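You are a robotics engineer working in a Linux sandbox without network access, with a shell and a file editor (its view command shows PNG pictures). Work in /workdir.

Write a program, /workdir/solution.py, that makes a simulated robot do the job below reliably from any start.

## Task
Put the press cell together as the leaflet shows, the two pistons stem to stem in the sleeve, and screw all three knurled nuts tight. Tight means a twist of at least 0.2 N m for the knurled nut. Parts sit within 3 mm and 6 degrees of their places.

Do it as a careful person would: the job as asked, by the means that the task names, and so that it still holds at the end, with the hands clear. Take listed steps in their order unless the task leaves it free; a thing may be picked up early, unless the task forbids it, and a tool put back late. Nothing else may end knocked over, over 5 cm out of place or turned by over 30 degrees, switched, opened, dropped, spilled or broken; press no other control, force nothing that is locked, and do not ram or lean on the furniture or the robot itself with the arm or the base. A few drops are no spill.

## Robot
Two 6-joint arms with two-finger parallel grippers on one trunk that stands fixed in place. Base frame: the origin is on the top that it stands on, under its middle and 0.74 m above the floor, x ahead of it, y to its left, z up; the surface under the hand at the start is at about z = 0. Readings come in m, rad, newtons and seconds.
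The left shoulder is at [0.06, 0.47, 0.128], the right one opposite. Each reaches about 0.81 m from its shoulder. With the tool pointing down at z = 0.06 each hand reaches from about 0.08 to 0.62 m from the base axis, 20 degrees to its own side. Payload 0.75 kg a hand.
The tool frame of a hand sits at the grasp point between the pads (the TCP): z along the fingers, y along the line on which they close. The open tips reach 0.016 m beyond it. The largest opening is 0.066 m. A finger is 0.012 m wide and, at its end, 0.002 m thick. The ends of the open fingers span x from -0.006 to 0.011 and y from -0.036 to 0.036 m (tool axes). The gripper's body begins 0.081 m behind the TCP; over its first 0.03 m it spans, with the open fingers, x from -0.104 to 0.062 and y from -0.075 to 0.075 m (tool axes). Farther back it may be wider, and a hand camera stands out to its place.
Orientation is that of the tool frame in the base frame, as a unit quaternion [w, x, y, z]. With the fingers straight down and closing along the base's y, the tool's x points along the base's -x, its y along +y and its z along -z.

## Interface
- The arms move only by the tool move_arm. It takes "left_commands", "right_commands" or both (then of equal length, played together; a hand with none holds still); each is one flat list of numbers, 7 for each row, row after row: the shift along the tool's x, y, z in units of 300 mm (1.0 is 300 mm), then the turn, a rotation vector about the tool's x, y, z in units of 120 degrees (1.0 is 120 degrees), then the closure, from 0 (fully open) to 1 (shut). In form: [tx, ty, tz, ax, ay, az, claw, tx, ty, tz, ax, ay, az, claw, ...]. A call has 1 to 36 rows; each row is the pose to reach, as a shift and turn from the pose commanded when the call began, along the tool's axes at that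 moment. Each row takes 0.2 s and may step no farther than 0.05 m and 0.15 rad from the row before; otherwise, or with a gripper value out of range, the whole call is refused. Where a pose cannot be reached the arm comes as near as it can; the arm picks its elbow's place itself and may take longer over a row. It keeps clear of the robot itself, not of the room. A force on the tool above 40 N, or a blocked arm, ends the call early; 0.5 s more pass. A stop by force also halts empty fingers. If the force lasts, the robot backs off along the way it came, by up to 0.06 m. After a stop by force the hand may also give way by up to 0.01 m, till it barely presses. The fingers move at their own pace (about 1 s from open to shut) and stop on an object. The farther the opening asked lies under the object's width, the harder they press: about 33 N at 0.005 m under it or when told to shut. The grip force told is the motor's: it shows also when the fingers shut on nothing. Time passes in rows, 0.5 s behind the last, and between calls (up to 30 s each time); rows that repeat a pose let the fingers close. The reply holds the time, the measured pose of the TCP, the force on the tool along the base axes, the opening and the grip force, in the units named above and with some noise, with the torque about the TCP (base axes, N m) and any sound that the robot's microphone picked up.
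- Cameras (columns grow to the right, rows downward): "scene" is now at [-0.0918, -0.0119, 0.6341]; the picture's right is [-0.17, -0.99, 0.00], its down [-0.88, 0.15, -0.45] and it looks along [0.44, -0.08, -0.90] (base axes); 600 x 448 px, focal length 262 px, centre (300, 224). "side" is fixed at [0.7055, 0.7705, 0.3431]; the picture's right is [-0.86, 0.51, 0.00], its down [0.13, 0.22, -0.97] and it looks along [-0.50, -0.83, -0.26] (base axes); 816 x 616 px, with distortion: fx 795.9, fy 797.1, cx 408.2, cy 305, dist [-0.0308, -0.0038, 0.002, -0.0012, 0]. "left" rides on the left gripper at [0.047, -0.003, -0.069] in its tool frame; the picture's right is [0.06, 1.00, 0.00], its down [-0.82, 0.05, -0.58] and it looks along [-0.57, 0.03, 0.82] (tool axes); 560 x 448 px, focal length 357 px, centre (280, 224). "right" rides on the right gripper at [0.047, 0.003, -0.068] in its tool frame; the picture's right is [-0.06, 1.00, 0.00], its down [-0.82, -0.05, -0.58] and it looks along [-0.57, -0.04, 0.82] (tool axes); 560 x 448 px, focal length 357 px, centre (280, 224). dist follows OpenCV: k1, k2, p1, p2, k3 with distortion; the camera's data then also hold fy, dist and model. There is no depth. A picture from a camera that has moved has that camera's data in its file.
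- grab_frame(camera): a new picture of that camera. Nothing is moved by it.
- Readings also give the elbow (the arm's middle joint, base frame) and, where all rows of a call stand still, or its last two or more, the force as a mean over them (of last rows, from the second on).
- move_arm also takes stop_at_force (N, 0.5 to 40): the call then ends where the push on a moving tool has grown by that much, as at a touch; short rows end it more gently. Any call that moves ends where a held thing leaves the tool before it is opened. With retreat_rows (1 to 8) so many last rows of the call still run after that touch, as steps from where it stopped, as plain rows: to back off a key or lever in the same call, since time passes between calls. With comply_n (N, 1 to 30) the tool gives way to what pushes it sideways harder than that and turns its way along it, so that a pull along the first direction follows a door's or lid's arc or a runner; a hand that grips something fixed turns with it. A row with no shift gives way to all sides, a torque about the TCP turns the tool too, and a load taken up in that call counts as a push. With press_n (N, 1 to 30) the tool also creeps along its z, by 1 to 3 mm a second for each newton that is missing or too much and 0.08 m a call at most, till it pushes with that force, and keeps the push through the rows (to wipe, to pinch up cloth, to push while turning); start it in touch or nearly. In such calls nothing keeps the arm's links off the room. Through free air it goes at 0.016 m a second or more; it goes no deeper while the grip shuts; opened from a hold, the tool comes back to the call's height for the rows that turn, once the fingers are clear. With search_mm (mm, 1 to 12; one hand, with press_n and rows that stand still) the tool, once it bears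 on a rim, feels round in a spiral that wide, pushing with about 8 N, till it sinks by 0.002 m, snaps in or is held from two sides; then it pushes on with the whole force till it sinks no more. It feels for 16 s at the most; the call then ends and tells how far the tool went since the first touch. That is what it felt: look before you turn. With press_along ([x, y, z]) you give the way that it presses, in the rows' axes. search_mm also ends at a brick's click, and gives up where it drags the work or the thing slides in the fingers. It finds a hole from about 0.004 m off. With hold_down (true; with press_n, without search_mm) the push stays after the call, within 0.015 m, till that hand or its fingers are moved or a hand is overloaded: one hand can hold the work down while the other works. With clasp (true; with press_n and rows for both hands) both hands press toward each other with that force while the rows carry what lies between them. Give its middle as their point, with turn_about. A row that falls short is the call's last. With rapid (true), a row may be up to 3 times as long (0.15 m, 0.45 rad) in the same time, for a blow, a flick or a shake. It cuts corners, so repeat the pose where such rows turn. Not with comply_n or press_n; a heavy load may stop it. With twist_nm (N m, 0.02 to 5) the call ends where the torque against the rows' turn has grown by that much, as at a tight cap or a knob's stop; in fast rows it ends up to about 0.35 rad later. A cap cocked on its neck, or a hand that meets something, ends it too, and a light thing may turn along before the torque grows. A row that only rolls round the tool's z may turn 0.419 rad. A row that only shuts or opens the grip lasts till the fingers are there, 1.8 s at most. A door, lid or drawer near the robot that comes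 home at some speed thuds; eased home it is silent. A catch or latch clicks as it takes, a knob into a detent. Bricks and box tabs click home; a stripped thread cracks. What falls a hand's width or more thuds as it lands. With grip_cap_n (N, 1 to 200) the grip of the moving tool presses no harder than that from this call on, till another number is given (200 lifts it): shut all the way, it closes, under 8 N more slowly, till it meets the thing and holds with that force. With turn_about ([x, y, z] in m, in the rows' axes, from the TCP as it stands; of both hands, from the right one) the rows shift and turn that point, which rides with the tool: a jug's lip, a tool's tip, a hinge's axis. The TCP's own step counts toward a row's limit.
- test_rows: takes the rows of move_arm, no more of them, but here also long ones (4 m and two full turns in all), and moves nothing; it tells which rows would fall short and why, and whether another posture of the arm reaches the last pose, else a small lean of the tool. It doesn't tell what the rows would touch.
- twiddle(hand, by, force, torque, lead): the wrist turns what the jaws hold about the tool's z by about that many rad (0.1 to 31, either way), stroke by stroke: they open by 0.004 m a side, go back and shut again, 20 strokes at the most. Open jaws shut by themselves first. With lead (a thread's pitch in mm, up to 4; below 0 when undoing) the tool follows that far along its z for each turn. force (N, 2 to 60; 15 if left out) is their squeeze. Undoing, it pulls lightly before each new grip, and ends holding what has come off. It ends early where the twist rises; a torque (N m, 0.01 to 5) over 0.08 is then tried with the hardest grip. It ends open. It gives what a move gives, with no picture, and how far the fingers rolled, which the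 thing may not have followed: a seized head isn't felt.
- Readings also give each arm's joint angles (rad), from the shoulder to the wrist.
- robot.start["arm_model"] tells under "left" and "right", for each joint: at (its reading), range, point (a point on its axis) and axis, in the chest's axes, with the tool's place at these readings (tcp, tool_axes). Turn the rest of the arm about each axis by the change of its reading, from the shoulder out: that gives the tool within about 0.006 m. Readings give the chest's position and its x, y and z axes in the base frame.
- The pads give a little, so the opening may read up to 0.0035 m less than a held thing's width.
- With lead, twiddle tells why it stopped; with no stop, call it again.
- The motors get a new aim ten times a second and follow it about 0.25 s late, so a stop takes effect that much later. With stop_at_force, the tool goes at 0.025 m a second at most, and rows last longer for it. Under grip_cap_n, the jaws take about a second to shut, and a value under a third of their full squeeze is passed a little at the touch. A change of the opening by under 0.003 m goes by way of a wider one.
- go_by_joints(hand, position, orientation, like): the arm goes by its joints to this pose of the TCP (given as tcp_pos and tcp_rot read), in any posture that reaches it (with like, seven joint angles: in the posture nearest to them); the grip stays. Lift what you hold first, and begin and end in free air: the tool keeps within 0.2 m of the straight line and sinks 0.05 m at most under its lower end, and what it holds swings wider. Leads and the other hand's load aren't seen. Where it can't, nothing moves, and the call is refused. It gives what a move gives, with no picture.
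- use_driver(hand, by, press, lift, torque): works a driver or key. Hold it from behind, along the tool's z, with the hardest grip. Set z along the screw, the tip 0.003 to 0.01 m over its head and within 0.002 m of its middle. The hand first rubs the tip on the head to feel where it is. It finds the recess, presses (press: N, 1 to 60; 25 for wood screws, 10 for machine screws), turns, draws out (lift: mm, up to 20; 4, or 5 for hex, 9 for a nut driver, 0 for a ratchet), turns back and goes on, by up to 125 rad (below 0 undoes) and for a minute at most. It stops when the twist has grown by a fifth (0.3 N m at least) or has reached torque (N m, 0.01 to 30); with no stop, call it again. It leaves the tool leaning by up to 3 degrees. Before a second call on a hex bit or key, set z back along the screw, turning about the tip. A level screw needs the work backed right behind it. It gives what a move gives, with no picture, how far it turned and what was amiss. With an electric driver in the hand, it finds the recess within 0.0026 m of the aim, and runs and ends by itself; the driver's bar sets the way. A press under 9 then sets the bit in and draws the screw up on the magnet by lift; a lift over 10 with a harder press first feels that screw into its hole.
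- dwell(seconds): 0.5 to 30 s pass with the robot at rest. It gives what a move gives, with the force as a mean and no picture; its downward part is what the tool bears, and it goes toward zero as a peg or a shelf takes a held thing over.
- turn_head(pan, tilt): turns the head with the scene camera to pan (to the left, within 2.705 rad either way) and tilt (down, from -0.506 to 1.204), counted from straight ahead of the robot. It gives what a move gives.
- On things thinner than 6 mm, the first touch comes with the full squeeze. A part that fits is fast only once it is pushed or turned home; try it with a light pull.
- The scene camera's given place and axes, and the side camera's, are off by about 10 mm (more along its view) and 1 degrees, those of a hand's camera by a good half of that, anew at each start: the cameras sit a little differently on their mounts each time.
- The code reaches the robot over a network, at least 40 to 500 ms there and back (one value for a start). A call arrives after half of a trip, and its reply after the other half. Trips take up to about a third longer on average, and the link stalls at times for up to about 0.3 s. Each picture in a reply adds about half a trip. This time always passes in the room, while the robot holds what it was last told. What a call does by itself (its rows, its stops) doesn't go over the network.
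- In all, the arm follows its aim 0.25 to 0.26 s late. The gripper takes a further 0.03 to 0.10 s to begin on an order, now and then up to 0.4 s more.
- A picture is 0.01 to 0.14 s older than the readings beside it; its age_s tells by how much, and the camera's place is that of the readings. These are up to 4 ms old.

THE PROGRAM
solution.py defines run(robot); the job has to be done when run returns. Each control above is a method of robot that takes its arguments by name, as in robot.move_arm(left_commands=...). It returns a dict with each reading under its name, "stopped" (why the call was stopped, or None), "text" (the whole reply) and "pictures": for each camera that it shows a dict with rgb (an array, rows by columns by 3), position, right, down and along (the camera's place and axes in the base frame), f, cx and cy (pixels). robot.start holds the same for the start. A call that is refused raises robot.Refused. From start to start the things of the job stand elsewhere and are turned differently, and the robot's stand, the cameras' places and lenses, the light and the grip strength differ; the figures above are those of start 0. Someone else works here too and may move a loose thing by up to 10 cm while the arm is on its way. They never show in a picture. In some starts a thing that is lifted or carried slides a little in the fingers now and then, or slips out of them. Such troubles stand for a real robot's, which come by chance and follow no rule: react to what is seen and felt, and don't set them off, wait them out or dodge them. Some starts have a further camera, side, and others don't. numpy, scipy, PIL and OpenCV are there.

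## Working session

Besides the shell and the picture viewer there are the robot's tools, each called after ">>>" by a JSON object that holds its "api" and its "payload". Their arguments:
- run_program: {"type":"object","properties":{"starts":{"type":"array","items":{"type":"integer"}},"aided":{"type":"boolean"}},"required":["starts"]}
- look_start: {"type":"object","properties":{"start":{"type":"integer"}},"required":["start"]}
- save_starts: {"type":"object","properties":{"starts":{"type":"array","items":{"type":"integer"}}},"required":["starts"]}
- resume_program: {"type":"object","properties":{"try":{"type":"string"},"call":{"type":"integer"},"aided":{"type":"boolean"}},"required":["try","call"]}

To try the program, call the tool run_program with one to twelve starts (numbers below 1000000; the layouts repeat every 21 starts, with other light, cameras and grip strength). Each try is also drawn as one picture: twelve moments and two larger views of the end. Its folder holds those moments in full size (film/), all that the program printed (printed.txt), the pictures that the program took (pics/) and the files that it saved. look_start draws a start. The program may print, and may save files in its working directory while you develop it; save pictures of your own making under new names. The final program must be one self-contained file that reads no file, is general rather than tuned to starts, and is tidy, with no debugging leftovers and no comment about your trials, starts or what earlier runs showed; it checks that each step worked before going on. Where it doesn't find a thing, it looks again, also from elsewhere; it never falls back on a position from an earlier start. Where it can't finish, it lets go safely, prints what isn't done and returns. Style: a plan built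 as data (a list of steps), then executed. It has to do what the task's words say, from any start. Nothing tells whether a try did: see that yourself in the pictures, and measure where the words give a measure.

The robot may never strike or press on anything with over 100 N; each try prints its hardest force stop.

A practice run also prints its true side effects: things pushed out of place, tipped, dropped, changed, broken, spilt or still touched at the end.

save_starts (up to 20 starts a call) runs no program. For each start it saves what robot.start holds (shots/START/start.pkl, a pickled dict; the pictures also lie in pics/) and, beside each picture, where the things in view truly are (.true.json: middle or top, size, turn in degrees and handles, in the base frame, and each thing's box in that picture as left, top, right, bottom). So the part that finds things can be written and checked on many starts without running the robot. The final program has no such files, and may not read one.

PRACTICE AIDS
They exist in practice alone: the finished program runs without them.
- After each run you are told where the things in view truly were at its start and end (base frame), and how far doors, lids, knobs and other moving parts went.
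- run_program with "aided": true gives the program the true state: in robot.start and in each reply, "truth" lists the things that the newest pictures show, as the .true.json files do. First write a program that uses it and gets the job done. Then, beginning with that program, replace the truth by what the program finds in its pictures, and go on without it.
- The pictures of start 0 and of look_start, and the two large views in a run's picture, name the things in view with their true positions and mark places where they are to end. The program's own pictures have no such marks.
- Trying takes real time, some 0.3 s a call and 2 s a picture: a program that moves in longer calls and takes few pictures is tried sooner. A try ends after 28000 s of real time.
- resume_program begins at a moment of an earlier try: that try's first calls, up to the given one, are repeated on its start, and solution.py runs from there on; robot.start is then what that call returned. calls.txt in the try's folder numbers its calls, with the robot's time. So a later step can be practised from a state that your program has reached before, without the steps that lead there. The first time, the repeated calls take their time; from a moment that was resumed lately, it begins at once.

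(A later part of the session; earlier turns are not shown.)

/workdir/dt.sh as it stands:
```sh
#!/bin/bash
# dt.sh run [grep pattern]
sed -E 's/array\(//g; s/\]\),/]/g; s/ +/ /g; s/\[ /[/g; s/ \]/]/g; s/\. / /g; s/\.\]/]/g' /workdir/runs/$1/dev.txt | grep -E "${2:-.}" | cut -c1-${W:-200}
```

>>> {"api": "run_program", "payload": {"starts": [3,6,7,9,15,16,17,18,19,20,33,21], "aided": true}}

```text
start 3: the program ran to its end; ended at 1257 s after 552 calls; force stops 0; side effects: none; picture: runs/030_start3/film.png
truly, at the start (base frame, m): press cell base middle [0.269, -0.036, 0.062], turned -57.0 degrees; insulating cup middle [0.231, 0.08, 0.006], turned 35.0 degrees; cell piston middle [0.074, -0.061, 0.018], turned 171.0 degrees; pellet sleeve middle [0.132, 0.107, 0.02], turned -4.0 degrees; steel jacket middle [0.112, 0.269, 0.015], turned -6.0 degrees; cell piston middle [0.436, -0.277, 0.018], turned -89.0 degrees; insulating cup middle [0.346, -0.136, 0.006], turned -53.0 degrees; three-armed top plate middle [0.18, -0.255, 0.006], turned -47.0 degrees; knurled nut middle [0.284, -0.342, 0.009], turned 114.0 degrees; knurled nut middle [0.464, -0.089, 0.009], turned -31.0 degrees; knurled nut middle [0.251, -0.178, 0.009], turned -164.0 degrees; leaflet middle [0.503, 0.101, 0.133], turned -48.0 degrees
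truly, at the end (base frame, m): press cell base middle [0.266, -0.037, 0.062], turned -60.0 degrees; insulating cup middle [0.266, -0.037, 0.02], turned 62.0 degrees; cell piston middle [0.266, -0.037, 0.076], turned -54.0 degrees; pellet sleeve middle [0.266, -0.037, 0.056], turned -131.0 degrees; steel jacket middle [0.266, -0.037, 0.051], turned -146.0 degrees; cell piston middle [0.266, -0.037, 0.04], turned -87.0 degrees; insulating cup middle [0.266, -0.037, 0.096], turned -63.0 degrees; three-armed top plate middle [0.275, -0.032, 0.108], turned -60.0 degrees; knurled nut middle [0.228, -0.015, 0.123], turned -69.0 degrees; knurled nut middle [0.304, -0.015, 0.123], turned 133.0 degrees; knurled nut middle [0.266, -0.081, 0.123], turned -2.0 degrees

start 6: the program ran to its end; ended at 1139 s after 488 calls; force stops 0; side effects: none; picture: runs/030_start6/film.png
truly, at the start (base frame, m): press cell base middle [0.237, -0.376, 0.062], turned 100.0 degrees; insulating cup middle [0.268, 0.123, 0.006], turned 23.0 degrees; cell piston middle [0.169, -0.075, 0.018], turned -55.0 degrees; pellet sleeve middle [0.16, -0.235, 0.02], turned 78.0 degrees; steel jacket middle [0.186, -0.01, 0.015], turned -157.0 degrees; cell piston middle [0.278, -0.1, 0.018], turned -31.0 degrees; insulating cup middle [0.405, -0.195, 0.006], turned -30.0 degrees; three-armed top plate middle [0.573, -0.342, 0.006], turned 22.0 degrees; knurled nut middle [0.377, -0.103, 0.009], turned 137.0 degrees; knurled nut middle [0.402, -0.42, 0.009], turned -125.0 degrees; knurled nut middle [0.361, -0.477, 0.009], turned -1.0 degrees; leaflet middle [0.546, 0.032, 0.133], turned -38.0 degrees
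truly, at the end (base frame, m): press cell base middle [0.233, -0.378, 0.062], turned 98.0 degrees; insulating cup middle [0.233, -0.379, 0.02], turned 102.0 degrees; cell piston middle [0.233, -0.379, 0.04], turned -61.0 degrees; pellet sleeve middle [0.233, -0.379, 0.056], turned 74.0 degrees; steel jacket middle [0.233, -0.379, 0.051], turned 179.0 degrees; cell piston middle [0.233, -0.379, 0.076], turned -123.0 degrees; insulating cup middle [0.233, -0.379, 0.096], turned -12.0 degrees; three-armed top plate middle [0.237, -0.369, 0.108], turned -22.0 degrees; knurled nut middle [0.249, -0.338, 0.123], turned -93.0 degrees; knurled nut middle [0.189, -0.384, 0.123], turned 41.0 degrees; knurled nut middle [0.26, -0.413, 0.123], turned 165.0 degrees

start 7: the program ran to its end; ended at 1129 s after 545 calls; force stops 0; side effects: none; picture: runs/030_start7/film.png
truly, at the start (base frame, m): press cell base middle [0.27, -0.044, 0.062], turned -77.0 degrees; insulating cup middle [0.171, 0.199, 0.006], turned 61.0 degrees; cell piston middle [0.115, -0.131, 0.018], turned -36.0 degrees; pellet sleeve middle [0.103, -0.03, 0.02], turned 162.0 degrees; steel jacket middle [0.124, 0.038, 0.015], turned -70.0 degrees; cell piston middle [0.437, -0.132, 0.018], turned -154.0 degrees; insulating cup middle [0.202, -0.153, 0.006], turned -49.0 degrees; three-armed top plate middle [0.189, -0.297, 0.006], turned 160.0 degrees; knurled nut middle [0.366, -0.174, 0.009], turned 55.0 degrees; knurled nut middle [0.358, -0.296, 0.009], turned -95.0 degrees; knurled nut middle [0.478, -0.327, 0.009], turned -163.0 degrees; leaflet middle [0.463, 0.057, 0.133], turned -41.0 degrees
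truly, at the end (base frame, m): press cell base middle [0.27, -0.048, 0.062], turned -80.0 degrees; insulating cup middle [0.27, -0.048, 0.02], turned 114.0 degrees; cell piston middle [0.27, -0.047, 0.04], turned -106.0 degrees; pellet sleeve middle [0.271, -0.047, 0.056], turned 106.0 degrees; steel jacket middle [0.271, -0.047, 0.051], turned 138.0 degrees; cell piston middle [0.27, -0.048, 0.076], turned 174.0 degrees; insulating cup middle [0.27, -0.047, 0.096], turned 176.0 degrees; three-armed top plate middle [0.266, -0.057, 0.108], turned 159.0 degrees; knurled nut middle [0.254, -0.089, 0.123], turned -144.0 degrees; knurled nut middle [0.313, -0.04, 0.123], turned 83.0 degrees; knurled nut middle [0.242, -0.014, 0.123], turned 32.0 degrees

start 9: the program ran to its end; ended at 1875 s after 841 calls; force stops 0; side effects: none; picture: runs/030_start9/film.png
truly, at the start (base frame, m): press cell base middle [0.137, -0.114, 0.062], turned 50.0 degrees; insulating cup middle [-0.022, 0.228, 0.006], turned -16.0 degrees; cell piston middle [0.284, -0.034, 0.018], turned -154.0 degrees; pellet sleeve middle [0.097, 0.269, 0.02], turned 131.0 degrees; steel jacket middle [0.147, 0.028, 0.015], turned -62.0 degrees; cell piston middle [0.49, -0.213, 0.018], turned -130.0 degrees; insulating cup middle [0.201, -0.219, 0.006], turned -73.0 degrees; three-armed top plate middle [0.375, -0.35, 0.006], turned -125.0 degrees; knurled nut middle [0.419, -0.174, 0.009], turned 90.0 degrees; knurled nut middle [0.303, -0.157, 0.009], turned 108.0 degrees; knurled nut middle [0.47, -0.151, 0.009], turned 8.0 degrees; leaflet middle [0.44, 0.123, 0.133], turned -42.0 degrees
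truly, at the end (base frame, m): press cell base middle [0.134, -0.115, 0.062], turned 48.0 degrees; insulating cup middle [0.134, -0.114, 0.096], turned -77.0 degrees; cell piston middle [0.134, -0.114, 0.076], turned -122.0 degrees; pellet sleeve middle [0.134, -0.114, 0.056], turned 176.0 degrees; steel jacket middle [0.134, -0.114, 0.051], turned -45.0 degrees; cell piston middle [0.134, -0.114, 0.04], turned -87.0 degrees; insulating cup middle [0.134, -0.115, 0.02], turned 18.0 degrees; three-armed top plate middle [0.144, -0.111, 0.108], turned -73.0 degrees; knurled nut middle [0.124, -0.158, 0.123], turned -81.0 degrees; knurled nut middle [0.101, -0.085, 0.123], turned -79.0 degrees; knurled nut middle [0.176, -0.102, 0.123], turned -175.0 degrees; leaflet middle [0.44, 0.123, 0.133], turned -42.0 degrees
  the piston is not in the fingers
  the right arm was stopped in row 1 (right hand): the held thing left the tool; the commanded pose is now the measured one
  the cup does not enter its seat
  the cup does not enter its seat
  the cup does not enter its seat
  the cup does not enter its seat
  the cup does not enter its seat
  the right arm was stopped in row 9 (right hand): the held thing left the tool; the commanded pose is now the measured one

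start 15: the program ran to its end; ended at 1381 s after 564 calls; force stops 0; side effects: none; picture: runs/030_start15/film.png
truly, at the start (base frame, m): press cell base middle [0.276, 0.013, 0.062], turned -9.0 degrees; insulating cup middle [-0.026, -0.142, 0.006], turned -2.0 degrees; cell piston middle [0.108, -0.017, 0.018], turned 140.0 degrees; pellet sleeve middle [0.047, -0.323, 0.02], turned 177.0 degrees; steel jacket middle [0.132, -0.318, 0.015], turned 71.0 degrees; cell piston middle [0.083, -0.077, 0.018], turned -93.0 degrees; insulating cup middle [0.069, 0.121, 0.006], turned 119.0 degrees; three-armed top plate middle [0.189, -0.167, 0.006], turned -127.0 degrees; knurled nut middle [0.212, 0.337, 0.009], turned -47.0 degrees; knurled nut middle [0.104, 0.229, 0.009], turned -120.0 degrees; knurled nut middle [0.046, 0.265, 0.009], turned -178.0 degrees
truly, at the end (base frame, m): press cell base middle [0.269, 0.017, 0.062], turned -13.0 degrees; insulating cup middle [0.269, 0.017, 0.02], turned 12.0 degrees; cell piston middle [0.27, 0.017, 0.076], turned 66.0 degrees; pellet sleeve middle [0.27, 0.017, 0.056], turned -88.0 degrees; steel jacket middle [0.27, 0.017, 0.051], turned -164.0 degrees; cell piston middle [0.27, 0.016, 0.04], turned 55.0 degrees; insulating cup middle [0.269, 0.016, 0.096], turned -84.0 degrees; three-armed top plate middle [0.276, 0.01, 0.108], turned -133.0 degrees; knurled nut middle [0.227, 0.004, 0.123], turned 67.0 degrees; knurled nut middle [0.301, -0.014, 0.123], turned 45.0 degrees; knurled nut middle [0.279, 0.059, 0.123], turned 7.0 degrees

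start 16: the program ran to its end; ended at 1150 s after 541 calls; force stops 0; side effects: none; picture: runs/030_start16/film.png
truly, at the start (base frame, m): press cell base middle [0.2, -0.106, 0.062], turned 160.0 degrees; insulating cup middle [0.244, 0.028, 0.006], turned -71.0 degrees; cell piston middle [0.19, 0.203, 0.018], turned 31.0 degrees; pellet sleeve middle [0.161, 0.005, 0.02], turned -86.0 degrees; steel jacket middle [0.121, 0.251, 0.015], turned 163.0 degrees; cell piston middle [0.171, -0.348, 0.018], turned 109.0 degrees; insulating cup middle [0.328, -0.192, 0.006], turned -29.0 degrees; three-armed top plate middle [0.435, -0.309, 0.006], turned 52.0 degrees; knurled nut middle [0.414, -0.151, 0.009], turned -89.0 degrees; knurled nut middle [0.216, -0.316, 0.009], turned 144.0 degrees; knurled nut middle [0.549, -0.366, 0.009], turned -49.0 degrees; leaflet middle [0.46, 0.117, 0.133], turned -45.0 degrees
truly, at the end (base frame, m): press cell base middle [0.198, -0.111, 0.062], turned 159.0 degrees; insulating cup middle [0.198, -0.111, 0.02], turned -58.0 degrees; cell piston middle [0.198, -0.111, 0.076], turned -46.0 degrees; pellet sleeve middle [0.198, -0.111, 0.056], turned -97.0 degrees; steel jacket middle [0.198, -0.111, 0.051], turned 1.0 degrees; cell piston middle [0.199, -0.111, 0.04], turned -171.0 degrees; insulating cup middle [0.198, -0.111, 0.096], turned 49.0 degrees; three-armed top plate middle [0.191, -0.103, 0.108], turned 39.0 degrees; knurled nut middle [0.182, -0.152, 0.123], turned 86.0 degrees; knurled nut middle [0.17, -0.077, 0.123], turned -44.0 degrees; knurled nut middle [0.241, -0.104, 0.123], turned 148.0 degrees
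  the fingers did not close on the nut as expected
  the nut is not where it was seen last

start 17: the program ran to its end; ended at 1253 s after 586 calls; force stops 0; side effects: none; picture: runs/030_start17/film.png
truly, at the start (base frame, m): press cell base middle [0.096, -0.139, 0.062], turned 89.0 degrees; insulating cup middle [0.145, -0.357, 0.006], turned 114.0 degrees; cell piston middle [0.121, -0.265, 0.018], turned -59.0 degrees; pellet sleeve middle [-0.023, -0.252, 0.02], turned 79.0 degrees; steel jacket middle [0.259, -0.189, 0.015], turned -129.0 degrees; cell piston middle [0.175, 0.159, 0.018], turned -151.0 degrees; insulating cup middle [0.302, -0.113, 0.006], turned 108.0 degrees; three-armed top plate middle [0.328, 0.148, 0.006], turned 168.0 degrees; knurled nut middle [0.16, 0.282, 0.009], turned 179.0 degrees; knurled nut middle [0.193, -0.074, 0.009], turned -165.0 degrees; knurled nut middle [0.38, -0.063, 0.009], turned -16.0 degrees
truly, at the end (base frame, m): press cell base middle [0.088, -0.141, 0.062], turned 86.0 degrees; insulating cup middle [0.088, -0.141, 0.02], turned 117.0 degrees; cell piston middle [0.088, -0.141, 0.04], turned -2.0 degrees; pellet sleeve middle [0.088, -0.141, 0.056], turned 25.0 degrees; steel jacket middle [0.088, -0.141, 0.051], turned -128.0 degrees; cell piston middle [0.088, -0.141, 0.076], turned 112.0 degrees; insulating cup middle [0.088, -0.141, 0.096], turned 110.0 degrees; three-armed top plate middle [0.093, -0.151, 0.108], turned -154.0 degrees; knurled nut middle [0.113, -0.105, 0.123], turned -41.0 degrees; knurled nut middle [0.045, -0.138, 0.123], turned 2.0 degrees; knurled nut middle [0.108, -0.181, 0.123], turned 146.0 degrees
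  the cup is not where it was seen last

start 18: the program ran to its end; ended at 1079 s after 554 calls; force stops 0; side effects: none; picture: runs/030_start18/film.png
truly, at the start (base frame, m): press cell base middle [0.088, -0.093, 0.062], turned 150.0 degrees; insulating cup middle [0.33, -0.103, 0.006], turned -47.0 degrees; cell piston middle [0.303, -0.031, 0.018], turned -49.0 degrees; pellet sleeve middle [0.098, 0.066, 0.02], turned -136.0 degrees; steel jacket middle [0.217, 0.045, 0.015], turned 149.0 degrees; cell piston middle [0.356, -0.466, 0.018], turned 156.0 degrees; insulating cup middle [0.152, -0.195, 0.006], turned -33.0 degrees; three-armed top plate middle [0.608, -0.27, 0.006], turned -145.0 degrees; knurled nut middle [0.199, -0.042, 0.009], turned 105.0 degrees; knurled nut middle [0.428, -0.239, 0.009], turned 90.0 degrees; knurled nut middle [0.357, -0.196, 0.009], turned -132.0 degrees; leaflet middle [0.427, 0.118, 0.133], turned -39.0 degrees
truly, at the end (base frame, m): press cell base middle [0.089, -0.094, 0.062], turned 149.0 degrees; insulating cup middle [0.088, -0.094, 0.02], turned -16.0 degrees; cell piston middle [0.088, -0.094, 0.076], turned -10.0 degrees; pellet sleeve middle [0.088, -0.094, 0.056], turned -113.0 degrees; steel jacket middle [0.089, -0.094, 0.051], turned 179.0 degrees; cell piston middle [0.088, -0.094, 0.04], turned 136.0 degrees; insulating cup middle [0.088, -0.095, 0.096], turned 14.0 degrees; three-armed top plate middle [0.099, -0.094, 0.108], turned -91.0 degrees; knurled nut middle [0.067, -0.056, 0.123], turned 141.0 degrees; knurled nut middle [0.133, -0.095, 0.123], turned -77.0 degrees; knurled nut middle [0.066, -0.132, 0.123], turned 60.0 degrees; leaflet middle [0.427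, 0.118, 0.133], turned -39.0 degrees

start 19: the program ran to its end; ended at 1402 s after 654 calls; force stops 0; side effects: none; picture: runs/030_start19/film.png
truly, at the start (base frame, m): press cell base middle [0.269, 0.055, 0.062], turned 137.0 degrees; insulating cup middle [0.137, -0.136, 0.006], turned 49.0 degrees; cell piston middle [0.131, 0.14, 0.018], turned 91.0 degrees; pellet sleeve middle [-0.023, 0.23, 0.02], turned -138.0 degrees; steel jacket middle [0.1, 0.212, 0.015], turned 34.0 degrees; cell piston middle [0.22, -0.416, 0.018], turned 164.0 degrees; insulating cup middle [0.298, -0.194, 0.006], turned -28.0 degrees; three-armed top plate middle [0.491, -0.149, 0.006], turned 54.0 degrees; knurled nut middle [0.377, -0.273, 0.009], turned 173.0 degrees; knurled nut middle [0.209, -0.16, 0.009], turned -98.0 degrees; knurled nut middle [0.353, -0.103, 0.009], turned -53.0 degrees; leaflet middle [0.447, 0.159, 0.133], turned -43.0 degrees
truly, at the end (base frame, m): press cell base middle [0.268, 0.057, 0.062], turned 139.0 degrees; insulating cup middle [0.269, 0.057, 0.02], turned 20.0 degrees; cell piston middle [0.269, 0.057, 0.04], turned 40.0 degrees; pellet sleeve middle [0.269, 0.056, 0.056], turned -163.0 degrees; steel jacket middle [0.269, 0.056, 0.051], turned -7.0 degrees; cell piston middle [0.269, 0.056, 0.076], turned -128.0 degrees; insulating cup middle [0.269, 0.056, 0.096], turned 148.0 degrees; three-armed top plate middle [0.265, 0.066, 0.108], turned 19.0 degrees; knurled nut middle [0.239, 0.024, 0.123], turned 1.0 degrees; knurled nut middle [0.254, 0.099, 0.123], turned 81.0 degrees; knurled nut middle [0.312, 0.048, 0.123], turned -133.0 degrees; leaflet middle [0.447, 0.159, 0.133], turned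 -43.0 degrees
  the right arm was stopped in row 12 (right hand): the held thing left the tool; the commanded pose is now the measured one

start 20: the program ran to its end; ended at 1196 s after 578 calls; force stops 0; side effects: none; picture: runs/030_start20/film.png
truly, at the start (base frame, m): press cell base middle [0.228, 0.118, 0.062], turned 134.0 degrees; insulating cup middle [0.467, 0.182, 0.006], turned 71.0 degrees; cell piston middle [0.223, -0.07, 0.018], turned -27.0 degrees; pellet sleeve middle [0.313, -0.18, 0.02], turned -136.0 degrees; steel jacket middle [0.364, -0.023, 0.015], turned -147.0 degrees; cell piston middle [0.237, -0.165, 0.018], turned 139.0 degrees; insulating cup middle [0.267, -0.295, 0.006], turned -97.0 degrees; three-armed top plate middle [0.402, -0.397, 0.006], turned 86.0 degrees; knurled nut middle [0.241, -0.459, 0.009], turned 161.0 degrees; knurled nut middle [0.278, -0.237, 0.009], turned -5.0 degrees; knurled nut middle [0.246, -0.393, 0.009], turned -56.0 degrees; leaflet middle [0.631, -0.152, 0.133], turned -98.0 degrees
truly, at the end (base frame, m): press cell base middle [0.226, 0.123, 0.062], turned 132.0 degrees; insulating cup middle [0.226, 0.123, 0.02], turned 18.0 degrees; cell piston middle [0.226, 0.124, 0.04], turned 167.0 degrees; pellet sleeve middle [0.226, 0.124, 0.056], turned 44.0 degrees; steel jacket middle [0.226, 0.124, 0.051], turned -158.0 degrees; cell piston middle [0.227, 0.124, 0.076], turned 166.0 degrees; insulating cup middle [0.226, 0.124, 0.096], turned 99.0 degrees; three-armed top plate middle [0.236, 0.12, 0.108], turned -108.0 degrees; knurled nut middle [0.268, 0.109, 0.123], turned 18.0 degrees; knurled nut middle [0.217, 0.166, 0.123], turned 149.0 degrees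; knurled nut middle [0.193, 0.093, 0.123], turned 130.0 degrees

start 33: the program ran to its end; ended at 1583 s after 699 calls; force stops 0; side effects: none; picture: runs/030_start33/film.png
truly, at the start (base frame, m): press cell base middle [0.382, 0.048, 0.062], turned -89.0 degrees; insulating cup middle [0.128, 0.001, 0.006], turned -180.0 degrees; cell piston middle [0.225, -0.063, 0.018], turned 178.0 degrees; pellet sleeve middle [0.401, -0.14, 0.02], turned 64.0 degrees; steel jacket middle [0.152, 0.058, 0.015], turned -89.0 degrees; cell piston middle [0.037, -0.323, 0.018], turned -120.0 degrees; insulating cup middle [0.233, -0.354, 0.006], turned -124.0 degrees; three-armed top plate middle [0.209, -0.596, 0.006], turned -149.0 degrees; knurled nut middle [0.299, -0.277, 0.009], turned 141.0 degrees; knurled nut middle [0.41, -0.375, 0.009], turned 178.0 degrees; knurled nut middle [0.089, -0.204, 0.009], turned 156.0 degrees; leaflet middle [0.552, -0.147, 0.133], turned -89.0 degrees
truly, at the end (base frame, m): press cell base middle [0.379, 0.05, 0.062], turned -94.0 degrees; insulating cup middle [0.379, 0.05, 0.02], turned 167.0 degrees; cell piston middle [0.379, 0.05, 0.04], turned -178.0 degrees; pellet sleeve middle [0.379, 0.05, 0.056], turned 16.0 degrees; steel jacket middle [0.379, 0.05, 0.051], turned -51.0 degrees; cell piston middle [0.379, 0.05, 0.076], turned -59.0 degrees; insulating cup middle [0.379, 0.05, 0.096], turned 90.0 degrees; three-armed top plate middle [0.373, 0.041, 0.108], turned 146.0 degrees; knurled nut middle [0.36, 0.089, 0.123], turned -33.0 degrees; knurled nut middle [0.423, 0.046, 0.123], turned -85.0 degrees; knurled nut middle [0.354, 0.013, 0.123], turned -72.0 degrees
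  the left arm was stopped in row 6 (left hand): the held thing left the tool; the commanded pose is now the measured one
  the right arm was stopped in row 10 (right hand): the held thing left the tool; the commanded pose is now the measured one

start 21: the program ran to its end; ended at 1160 s after 587 calls; force stops 0; side effects: none; picture: runs/030_start21/film.png
truly, at the start (base frame, m): press cell base middle [0.256, -0.127, 0.062], turned 60.0 degrees; insulating cup middle [0.11, 0.005, 0.006], turned 88.0 degrees; cell piston middle [0.042, -0.23, 0.018], turned 99.0 degrees; pellet sleeve middle [-0.005, -0.292, 0.02], turned -13.0 degrees; steel jacket middle [0.304, -0.26, 0.015], turned -162.0 degrees; cell piston middle [0.385, 0.025, 0.018], turned 40.0 degrees; insulating cup middle [0.284, 0.0, 0.006], turned 117.0 degrees; three-armed top plate middle [0.147, 0.224, 0.006], turned -88.0 degrees; knurled nut middle [0.325, 0.15, 0.009], turned 78.0 degrees; knurled nut middle [0.04, 0.075, 0.009], turned 115.0 degrees; knurled nut middle [0.22, 0.363, 0.009], turned -88.0 degrees
truly, at the end (base frame, m): press cell base middle [0.254, -0.129, 0.062], turned 60.0 degrees; insulating cup middle [0.254, -0.129, 0.02], turned 77.0 degrees; cell piston middle [0.255, -0.129, 0.04], turned 35.0 degrees; pellet sleeve middle [0.255, -0.129, 0.056], turned -61.0 degrees; steel jacket middle [0.255, -0.129, 0.051], turned -173.0 degrees; cell piston middle [0.255, -0.129, 0.076], turned -41.0 degrees; insulating cup middle [0.255, -0.129, 0.096], turned 112.0 degrees; three-armed top plate middle [0.254, -0.139, 0.108], turned 180.0 degrees; knurled nut middle [0.254, -0.173, 0.123], turned -170.0 degrees; knurled nut middle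 [0.292, -0.107, 0.123], turned -115.0 degrees; knurled nut middle [0.216, -0.107, 0.123], turned 23.0 degrees
```

```bash
cd /workdir; cat > final.sh <<'E'
#!/bin/bash
cd /workdir; cat src/[0-9]*.py | grep -v '# dev$' > solution.py; python3 -m py_compile solution.py
E
chmod +x final.sh; cp -r src /tmp/src_030; W=200 ./dt.sh 030_start9 'STEP|leg|TROUBLE' | cut -c1-170
```

```text
[6 9s] STEP lower cup, open side up, in the ring 05:10:11
[71 187s] leg cup [190.6 -220.1 6.2] right grip 1 -30 cost 3.2 3.0 32.3 ([221.2, -325.9, 20] [-0.2, 1 , 0]))
[91 233s] leg cup [219.3 -320 20] right grip 0 65 cost 3.1 4.2 0.0 None
[120 294s] STEP lower piston, stem up, in the cup 05:15:47
[120 294s] leg piston [274.1 -35.3 17.9] right grip 3 -15 cost 3.0 5.1 0.0 None
[131 319s] TROUBLE the piston is not in the fingers ['carry_out', 'pick', 'check_hold', 'check_grip']
[132 320s] TROUBLE the right arm was stopped in row 1 (right hand): the held thing left the tool; the commanded pose is now the measured one ['stand_back', 'rise', 'glide
[141 336s] leg piston [480.4 -213.9 18.1] right grip 3 20 cost 2.9 5.4 0.0 None
[163 383s] STEP sleeve over the stem 05:17:22
[163 383s] leg sleeve [88.9 269.2 20.1] left grip 0 20 cost 2.6 3.9 0.0 None
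[191 442s] STEP jacket over the sleeve 05:18:26
[191 442s] leg jacket [137.6 28.1 15.2] right grip 0 -15 cost 2.6 3.1 0.0 None
[218 503s] STEP upper piston, stem down, in the sleeve 05:19:30
[218 503s] leg piston [275.5 -67.3 18.1] left grip 0 -30 cost 2.9 3.0 32.2 ([246.7, 3.3, 15] [-0.4, 0.9, 0]))
[243 560s] leg piston [238.8 21.7 15] right grip 2 -30 cost 3.6 3.1 0.0 None
[272 626s] STEP upper cup, open side down, on the piston 05:21:40
[272 626s] leg cup [-30.8 228.6 7.2] left grip 1 -15 cost 2.8 3.6 0.0 None
[306 709s] TROUBLE the cup does not enter its seat ['carry_out', 'insert']
[321 740s] leg cup [259.8 0.7 6] right grip 1 20 cost 3.4 2.9 0.0 None
[356 823s] TROUBLE the cup does not enter its seat ['carry_out', 'insert']
[370 847s] leg cup [260.1 -0.8 6] right grip 1 -15 cost 3.4 2.9 0.0 None
[401 920s] TROUBLE the cup does not enter its seat ['carry_out', 'insert']
[415 945s] leg cup [260.6 -0.2 6] left grip 1 20 cost 3.4 3.4 0.0 None
[449 1025s] TROUBLE the cup does not enter its seat ['carry_out', 'insert']
[463 1050s] leg cup [260.2 0.3 6] right grip 1 -30 cost 3.7 3.1 0.0 None
[491 1118s] TROUBLE the cup does not enter its seat ['carry_out', 'insert']
[505 1142s] leg cup [259 -0.1 6] right grip 1 0 cost 3.0 3.8 0.0 None
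[515 1164s] TROUBLE the right arm was stopped in row 9 (right hand): the held thing left the tool; the commanded pose is now the measured one ['carry_out', 'insert', 'arr
[523 1178s] leg cup [216.3 -13.2 6] left grip 1 -30 cost 3.6 3.7 0.0 None
[550 1236s] STEP top plate over the three posts 05:34:25
[550 1236s] leg plate [356.5 -345.3 6.4] right grip 0 10 cost 3.2 2.5 0.0 None
[572 1282s] STEP nut 1 screwed tight 05:35:14
[572 1282s] leg nut [293 -158.1 8.9] right grip 0 0 cost 2.5 19.5 0.0 None
[667 1489s] STEP nut 2 screwed tight 05:40:19
[667 1489s] leg nut [409.1 -175.1 8.8] right grip 0 0 cost 2.5 19.4 0.0 None
[760 1688s] STEP nut 3 screwed tight 05:45:49
[760 1688s] leg nut [460.3 -152.2 8.8] right grip 0 0 cost 2.6 19.2 0.0 None
```

```bash
cd /workdir; W=170 ./dt.sh 030_start9 | awk '/^\[272 /{f=1} /^\[356 /{f=0} /^\[533 /{f=1} /^\[551 /{f=0} f' | grep -v "sight\|left at\|grasp\|STEP\|leg"  | head -75; W=200 ./dt.sh 030_start9 'found cup'
```

```text
[272 626s] base 0.76 624 [-0.4 -0.2 0.2 -0 0 0.1] [126.8 -113.7 0.2] ([137., -113., 62] 0, 50.0)
[272 626s] seated? piston 0.79 74 free 0.81 [-0.9 0.8 -0.5 -0.3 0.2 -0] ([136., -112., 76] 180, -121.0) ([137., -113., 62] 0, 50.0)
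[282 648s] hold cup 0.70 155 [0.3 -0 -0.1 0 -0.3 0] loose 0.71 [0.4 -0 -0.1 0.1 -1.1 0] w 38.9
[282 648s] at [-30.4 228.7 52.6] tilt 179.3 ([-21., 229., 52] 0, -16.0)
[284 656s] hold cup 0.56 168 [-0.3 0 0.1 -0.1 -0.1 -0] loose 0.58 [-0.3 -0 0.2 -0.3 -0.1 -0.1] w 38.9
[284 656s] at [125.5 -113.3 145.8] tilt 179.8 ([135., -114., 145] 0, -138.0)
[284 656s] base 0.70 440 [0.2 0.7 -0.1 -0.1 0 -0.2] [127.1 -113 0.1] ([137., -113., 62] 0, 50.0)
[286 661s] hold cup 0.62 165 [-0 0 0.1 -0 -0.1 -0] loose 0.65 [0.8 -0.3 0.2 -0.5 -4.6 -0.1] w 38.9
[286 661s] at [127.6 -111.1 101.4] tilt 179.7 ([137., -111., 101] 0, -138.0)
[286 661s] base 0.70 698 [0.3 0.2 -0.1 0 0 0.2] [127.3 -112.8 0.1] ([137., -113., 62] 0, 50.0)
[287 665s] settled [0.2 -0 6]
[288 667s] pushed -4 [1.7 -2.7 4] [0.2, -0.5, 4.1]
[289 672s] wiggled -4 [1.1 -1.4 4.6]
[291 674s] hold cup 0.53 149 [0.4 -0.1 -0.6 0 -0.4 0] loose 0.63 [0.2 -0.1 0.1 0.1 -3.9 0] w 38.9
[291 674s] at [125.9 -112.1 104.1] tilt 176.2 ([136., -113., 104] 3, -138.0)
[291 674s] base 0.72 687 [-0.5 0.2 0.2 -0 -0.1 -0.1] [126.8 -112.6 0.3] ([137., -113., 62] 0, 50.0)
[295 682s] settled [-0.3 0.4 7.3]
[296 685s] pushed -4 [1.9 -2.9 3.8] [1.2, -12.0, 7.4]
[297 690s] wiggled -4 [0.6 -1 4.2]
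[299 691s] hold cup 0.54 142 [0.1 -0.1 -0.5 -0 -0.3 -0] loose 0.55 [0 0 -0.1 0.1 -1.9 0] w 38.9
[299 691s] at [126.9 -111.9 104.9] tilt 179.6 ([137., -113., 104] 3, -138.0)
[299 691s] base 0.71 638 [0.3 0 -0.1 0 0.1 -0] [127.1 -112.6 0.1] ([137., -113., 62] 0, 50.0)
[303 700s] settled [0.1 -0.4 7.7]
[304 702s] pushed -4 [1.7 -1.8 4.4] [0.2, -2.2, 3.7]
[305 707s] wiggled -4 [0.3 -1.3 4.7]
[306 709s] TROUBLE the cup does not enter its seat ['carry_out', 'insert']
[310 721s] hold cup 0.64 145 [0.2 0.1 0.3 -0 -0.1 -0] loose 0.64 [0.1 0.1 0.4 -0.1 -0.2 -0] w 38.9
[310 721s] at [260.1 0.5 51.1] tilt 179.7 ([269., 1., 51] 1, 103.0)
[313 727s] put at [-0.6 -0.3 -0.7 -0.2 0.5 -0.4]
[321 740s] cell in overview 0.80 [-0.5 -1.8 0 0 0 -0.2]
[333 764s] hold cup 0.77 135 [0.2 0.1 0.1 0.1 0.2 -0] loose 0.79 [0.2 0.1 0.1 0.1 0.3 -0] w 38.9
[333 764s] at [259.6 0.1 51.5] tilt 179.9 ([268., 0., 50] 0, 103.0)
[335 768s] hold cup 0.75 135 [-0 -0.1 0.1 -0 0 0] loose 0.74 [-0 -0.1 0.1 -0 0 0] w 38.9
[335 768s] at [125.3 -111.7 146] tilt 179.8 ([135., -111., 145] 0, 114.0)
[335 768s] base 0.61 712 [-0.3 -0.8 -0.6 0.1 -0.1 -1] [126.8 -113.3 -0.5] ([137., -113., 62] 0, 50.0)
[335 768s] base moved 0.72 721 [-1.1 -0.3 -0.3 -0.1 -0 -1.6]
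[337 774s] hold cup 0.74 133 [-0 0 0.1 -0.1 -0.1 0] loose 0.75 [-0.1 0 0.1 -0.1 -0.1 0.1] w 38.9
[337 774s] at [125.6 -113.1 101.9] tilt 179.9 ([135., -113., 102] 0, 113.0)
[337 774s] base 0.60 653 [-0.2 0.3 -0.2 0.1 0 0] [126.4 -113.3 -0.5] ([137., -113., 62] 0, 50.0)
[340 781s] settled [-0.1 -0.3 6.4]
[341 784s] pushed -4 [0.8 4.1 4] [0.3, 1.5, 8.4]
[342 789s] wiggled -4 [1.1 4.7 4.3]
[344 790s] hold cup 0.49 130 [-0.6 -0.1 0.6 0.1 2.2 -0] loose 0.74 [-0.3 0 -0.1 0.1 4.5 -0] w 38.9
[344 790s] at [127.1 -113.4 104.2] tilt 175.5 ([137., -113., 104] 4, 113.0)
[344 790s] base 0.59 660 [0.8 0.4 0.9 -0.1 0.1 0.5] [127.1 -112.8 0.4] ([137., -113., 62] 0, 50.0)
[344 790s] base moved 0.65 706 [0.8 -0.8 0.2 0 -0 1.4]
[346 796s] settled [0.3 0.1 6.8]
[347 799s] pushed -4 [1.1 3.9 3.6] [-0.2, 1.9, 9.0]
[348 804s] wiggled -4 [1.1 5 4.1]
[350 806s] hold cup 0.49 117 [-0.6 0 0.4 0.3 3.1 -0.1] loose 0.71 [-0.4 0 0.1 0.2 4 -0.1] w 38.9
[350 806s] at [127.5 -112.3 104.2] tilt 176.3 ([137., -112., 104] 4, 114.0)
[350 806s] base 0.66 748 [-0.4 -0.2 0 -0 0 0.1] [127.1 -113.4 0.2] ([137., -113., 62] 0, 50.0)
[353 813s] settled [0.2 -0.1 6.1]
[354 816s] pushed -4 [1.3 3.5 3.6] [-0.9, -2.0, 6.4]
[355 821s] wiggled -4 [1.1 3.6 3.7]
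[536 1208s] hold cup 0.78 136 [0 0 0.2 -0 -0 -0] loose 0.77 [0.2 0 0.2 -0 -1.6 -0] w 38.5
[536 1208s] at [216.4 -11.4 54.3] tilt 179.8 ([226., -12., 54] 180, -85.0)
[538 1212s] hold cup 0.47 138 [-0.1 0 0.2 -0 -0 -0] loose 0.51 [-0.1 0 0.4 -0 -1.2 -0] w 38.5
[538 1212s] at [127.1 -114.3 150.4] tilt 179.9 ([137., -114., 151] 180, -74.0)
[538 1212s] base 0.73 359 [0.3 0.5 -0.2 -0 -0 -0] [127.4 -112.9 -0.3] ([137., -113., 62] 0, 50.0)
[540 1216s] hold cup 0.60 135 [-0.3 0 0.3 0 -0 0] loose 0.60 [-0.3 0 0.5 0 -1.3 0] w 38.5
[540 1216s] at [127.9 -112.6 102.9] tilt 179.6 ([137., -113., 104] 179, -74.0)
[540 1216s] base 0.76 681 [-0.1 0.3 0.1 0 -0 0] [127.4 -112.6 -0.2] ([137., -113., 62] 0, 50.0)
[544 1225s] settled [-0.3 -0.4 11.5]
[545 1228s] pushed -4 [-0.1 -0.4 -0.1] [0.6, -2.9, -0.1]
[550 1236s] base 0.71 554 [-0.1 0 0.3 -0 -0 -0.1] [127.2 -112.6 0.1] ([137., -113., 62] 0, 50.0)
[550 1236s] seated? cup 0.71 71 free 0.76 [0.9 0.6 0.8 -0.8 1.5 -0] ([137., -113., 96] 180, -74.0) ([137., -113., 62] 0, 50.0)
[560 1258s] hold plate 0.68 170 [-0.2 0.1 0.2 0.1 2.8 -0.1] loose 0.82 [0 0.1 -0.1 0.1 4.4 -0.2] w 21.3
[560 1258s] at [357.6 -344.9 48.6] tilt 4.5 ([377., -350., 48] 4, -124.0)
[562 1263s] hold plate 0.83 170 [0 0 -0 -0.1 0 -0] loose 0.83 [0 0 -0.1 -0.1 0.2 -0] w 21.3
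[562 1263s] at [128.2 -112.6 145] tilt 0.0 ([148., -108., 145] 1, -70.0)
[562 1263s] base 0.72 500 [0.3 -0.9 -0.1 -0 -0 0] [127.5 -113.5 -0] ([137., -113., 62] 0, 50.0)
[564 1266s] hold plate 0.83 170 [0 -0 -0 -0 0 0] loose 0.83 [0.1 -0 -0.1 -0 0.1 0] w 21.3
[564 1266s] at [126.9 -114.2 133.2] tilt 0.3 ([146., -110., 133] 0, -70.0)
[564 1266s] base 0.74 390 [-0.1 -0.2 0 -0 0 0.1] [127.3 -113.6 -0] ([137., -113., 62] 0, 50.0)
[55 150s] found cup [-30.8 228.6 7.2] tilt 180 cup-1:0.60/30 ([-22., 228., 6] 0, -16.0)
[68 181s] found cup [190.6 -220.1 6.2] tilt 180 cup-1:0.77/51 ([201., -219., 6] 180, -73.0)
[523 1178s] found cup [216.3 -13.2 6] tilt 180 cup-1:0.72/32 ([226., -12., 6] 180, -85.0)
```

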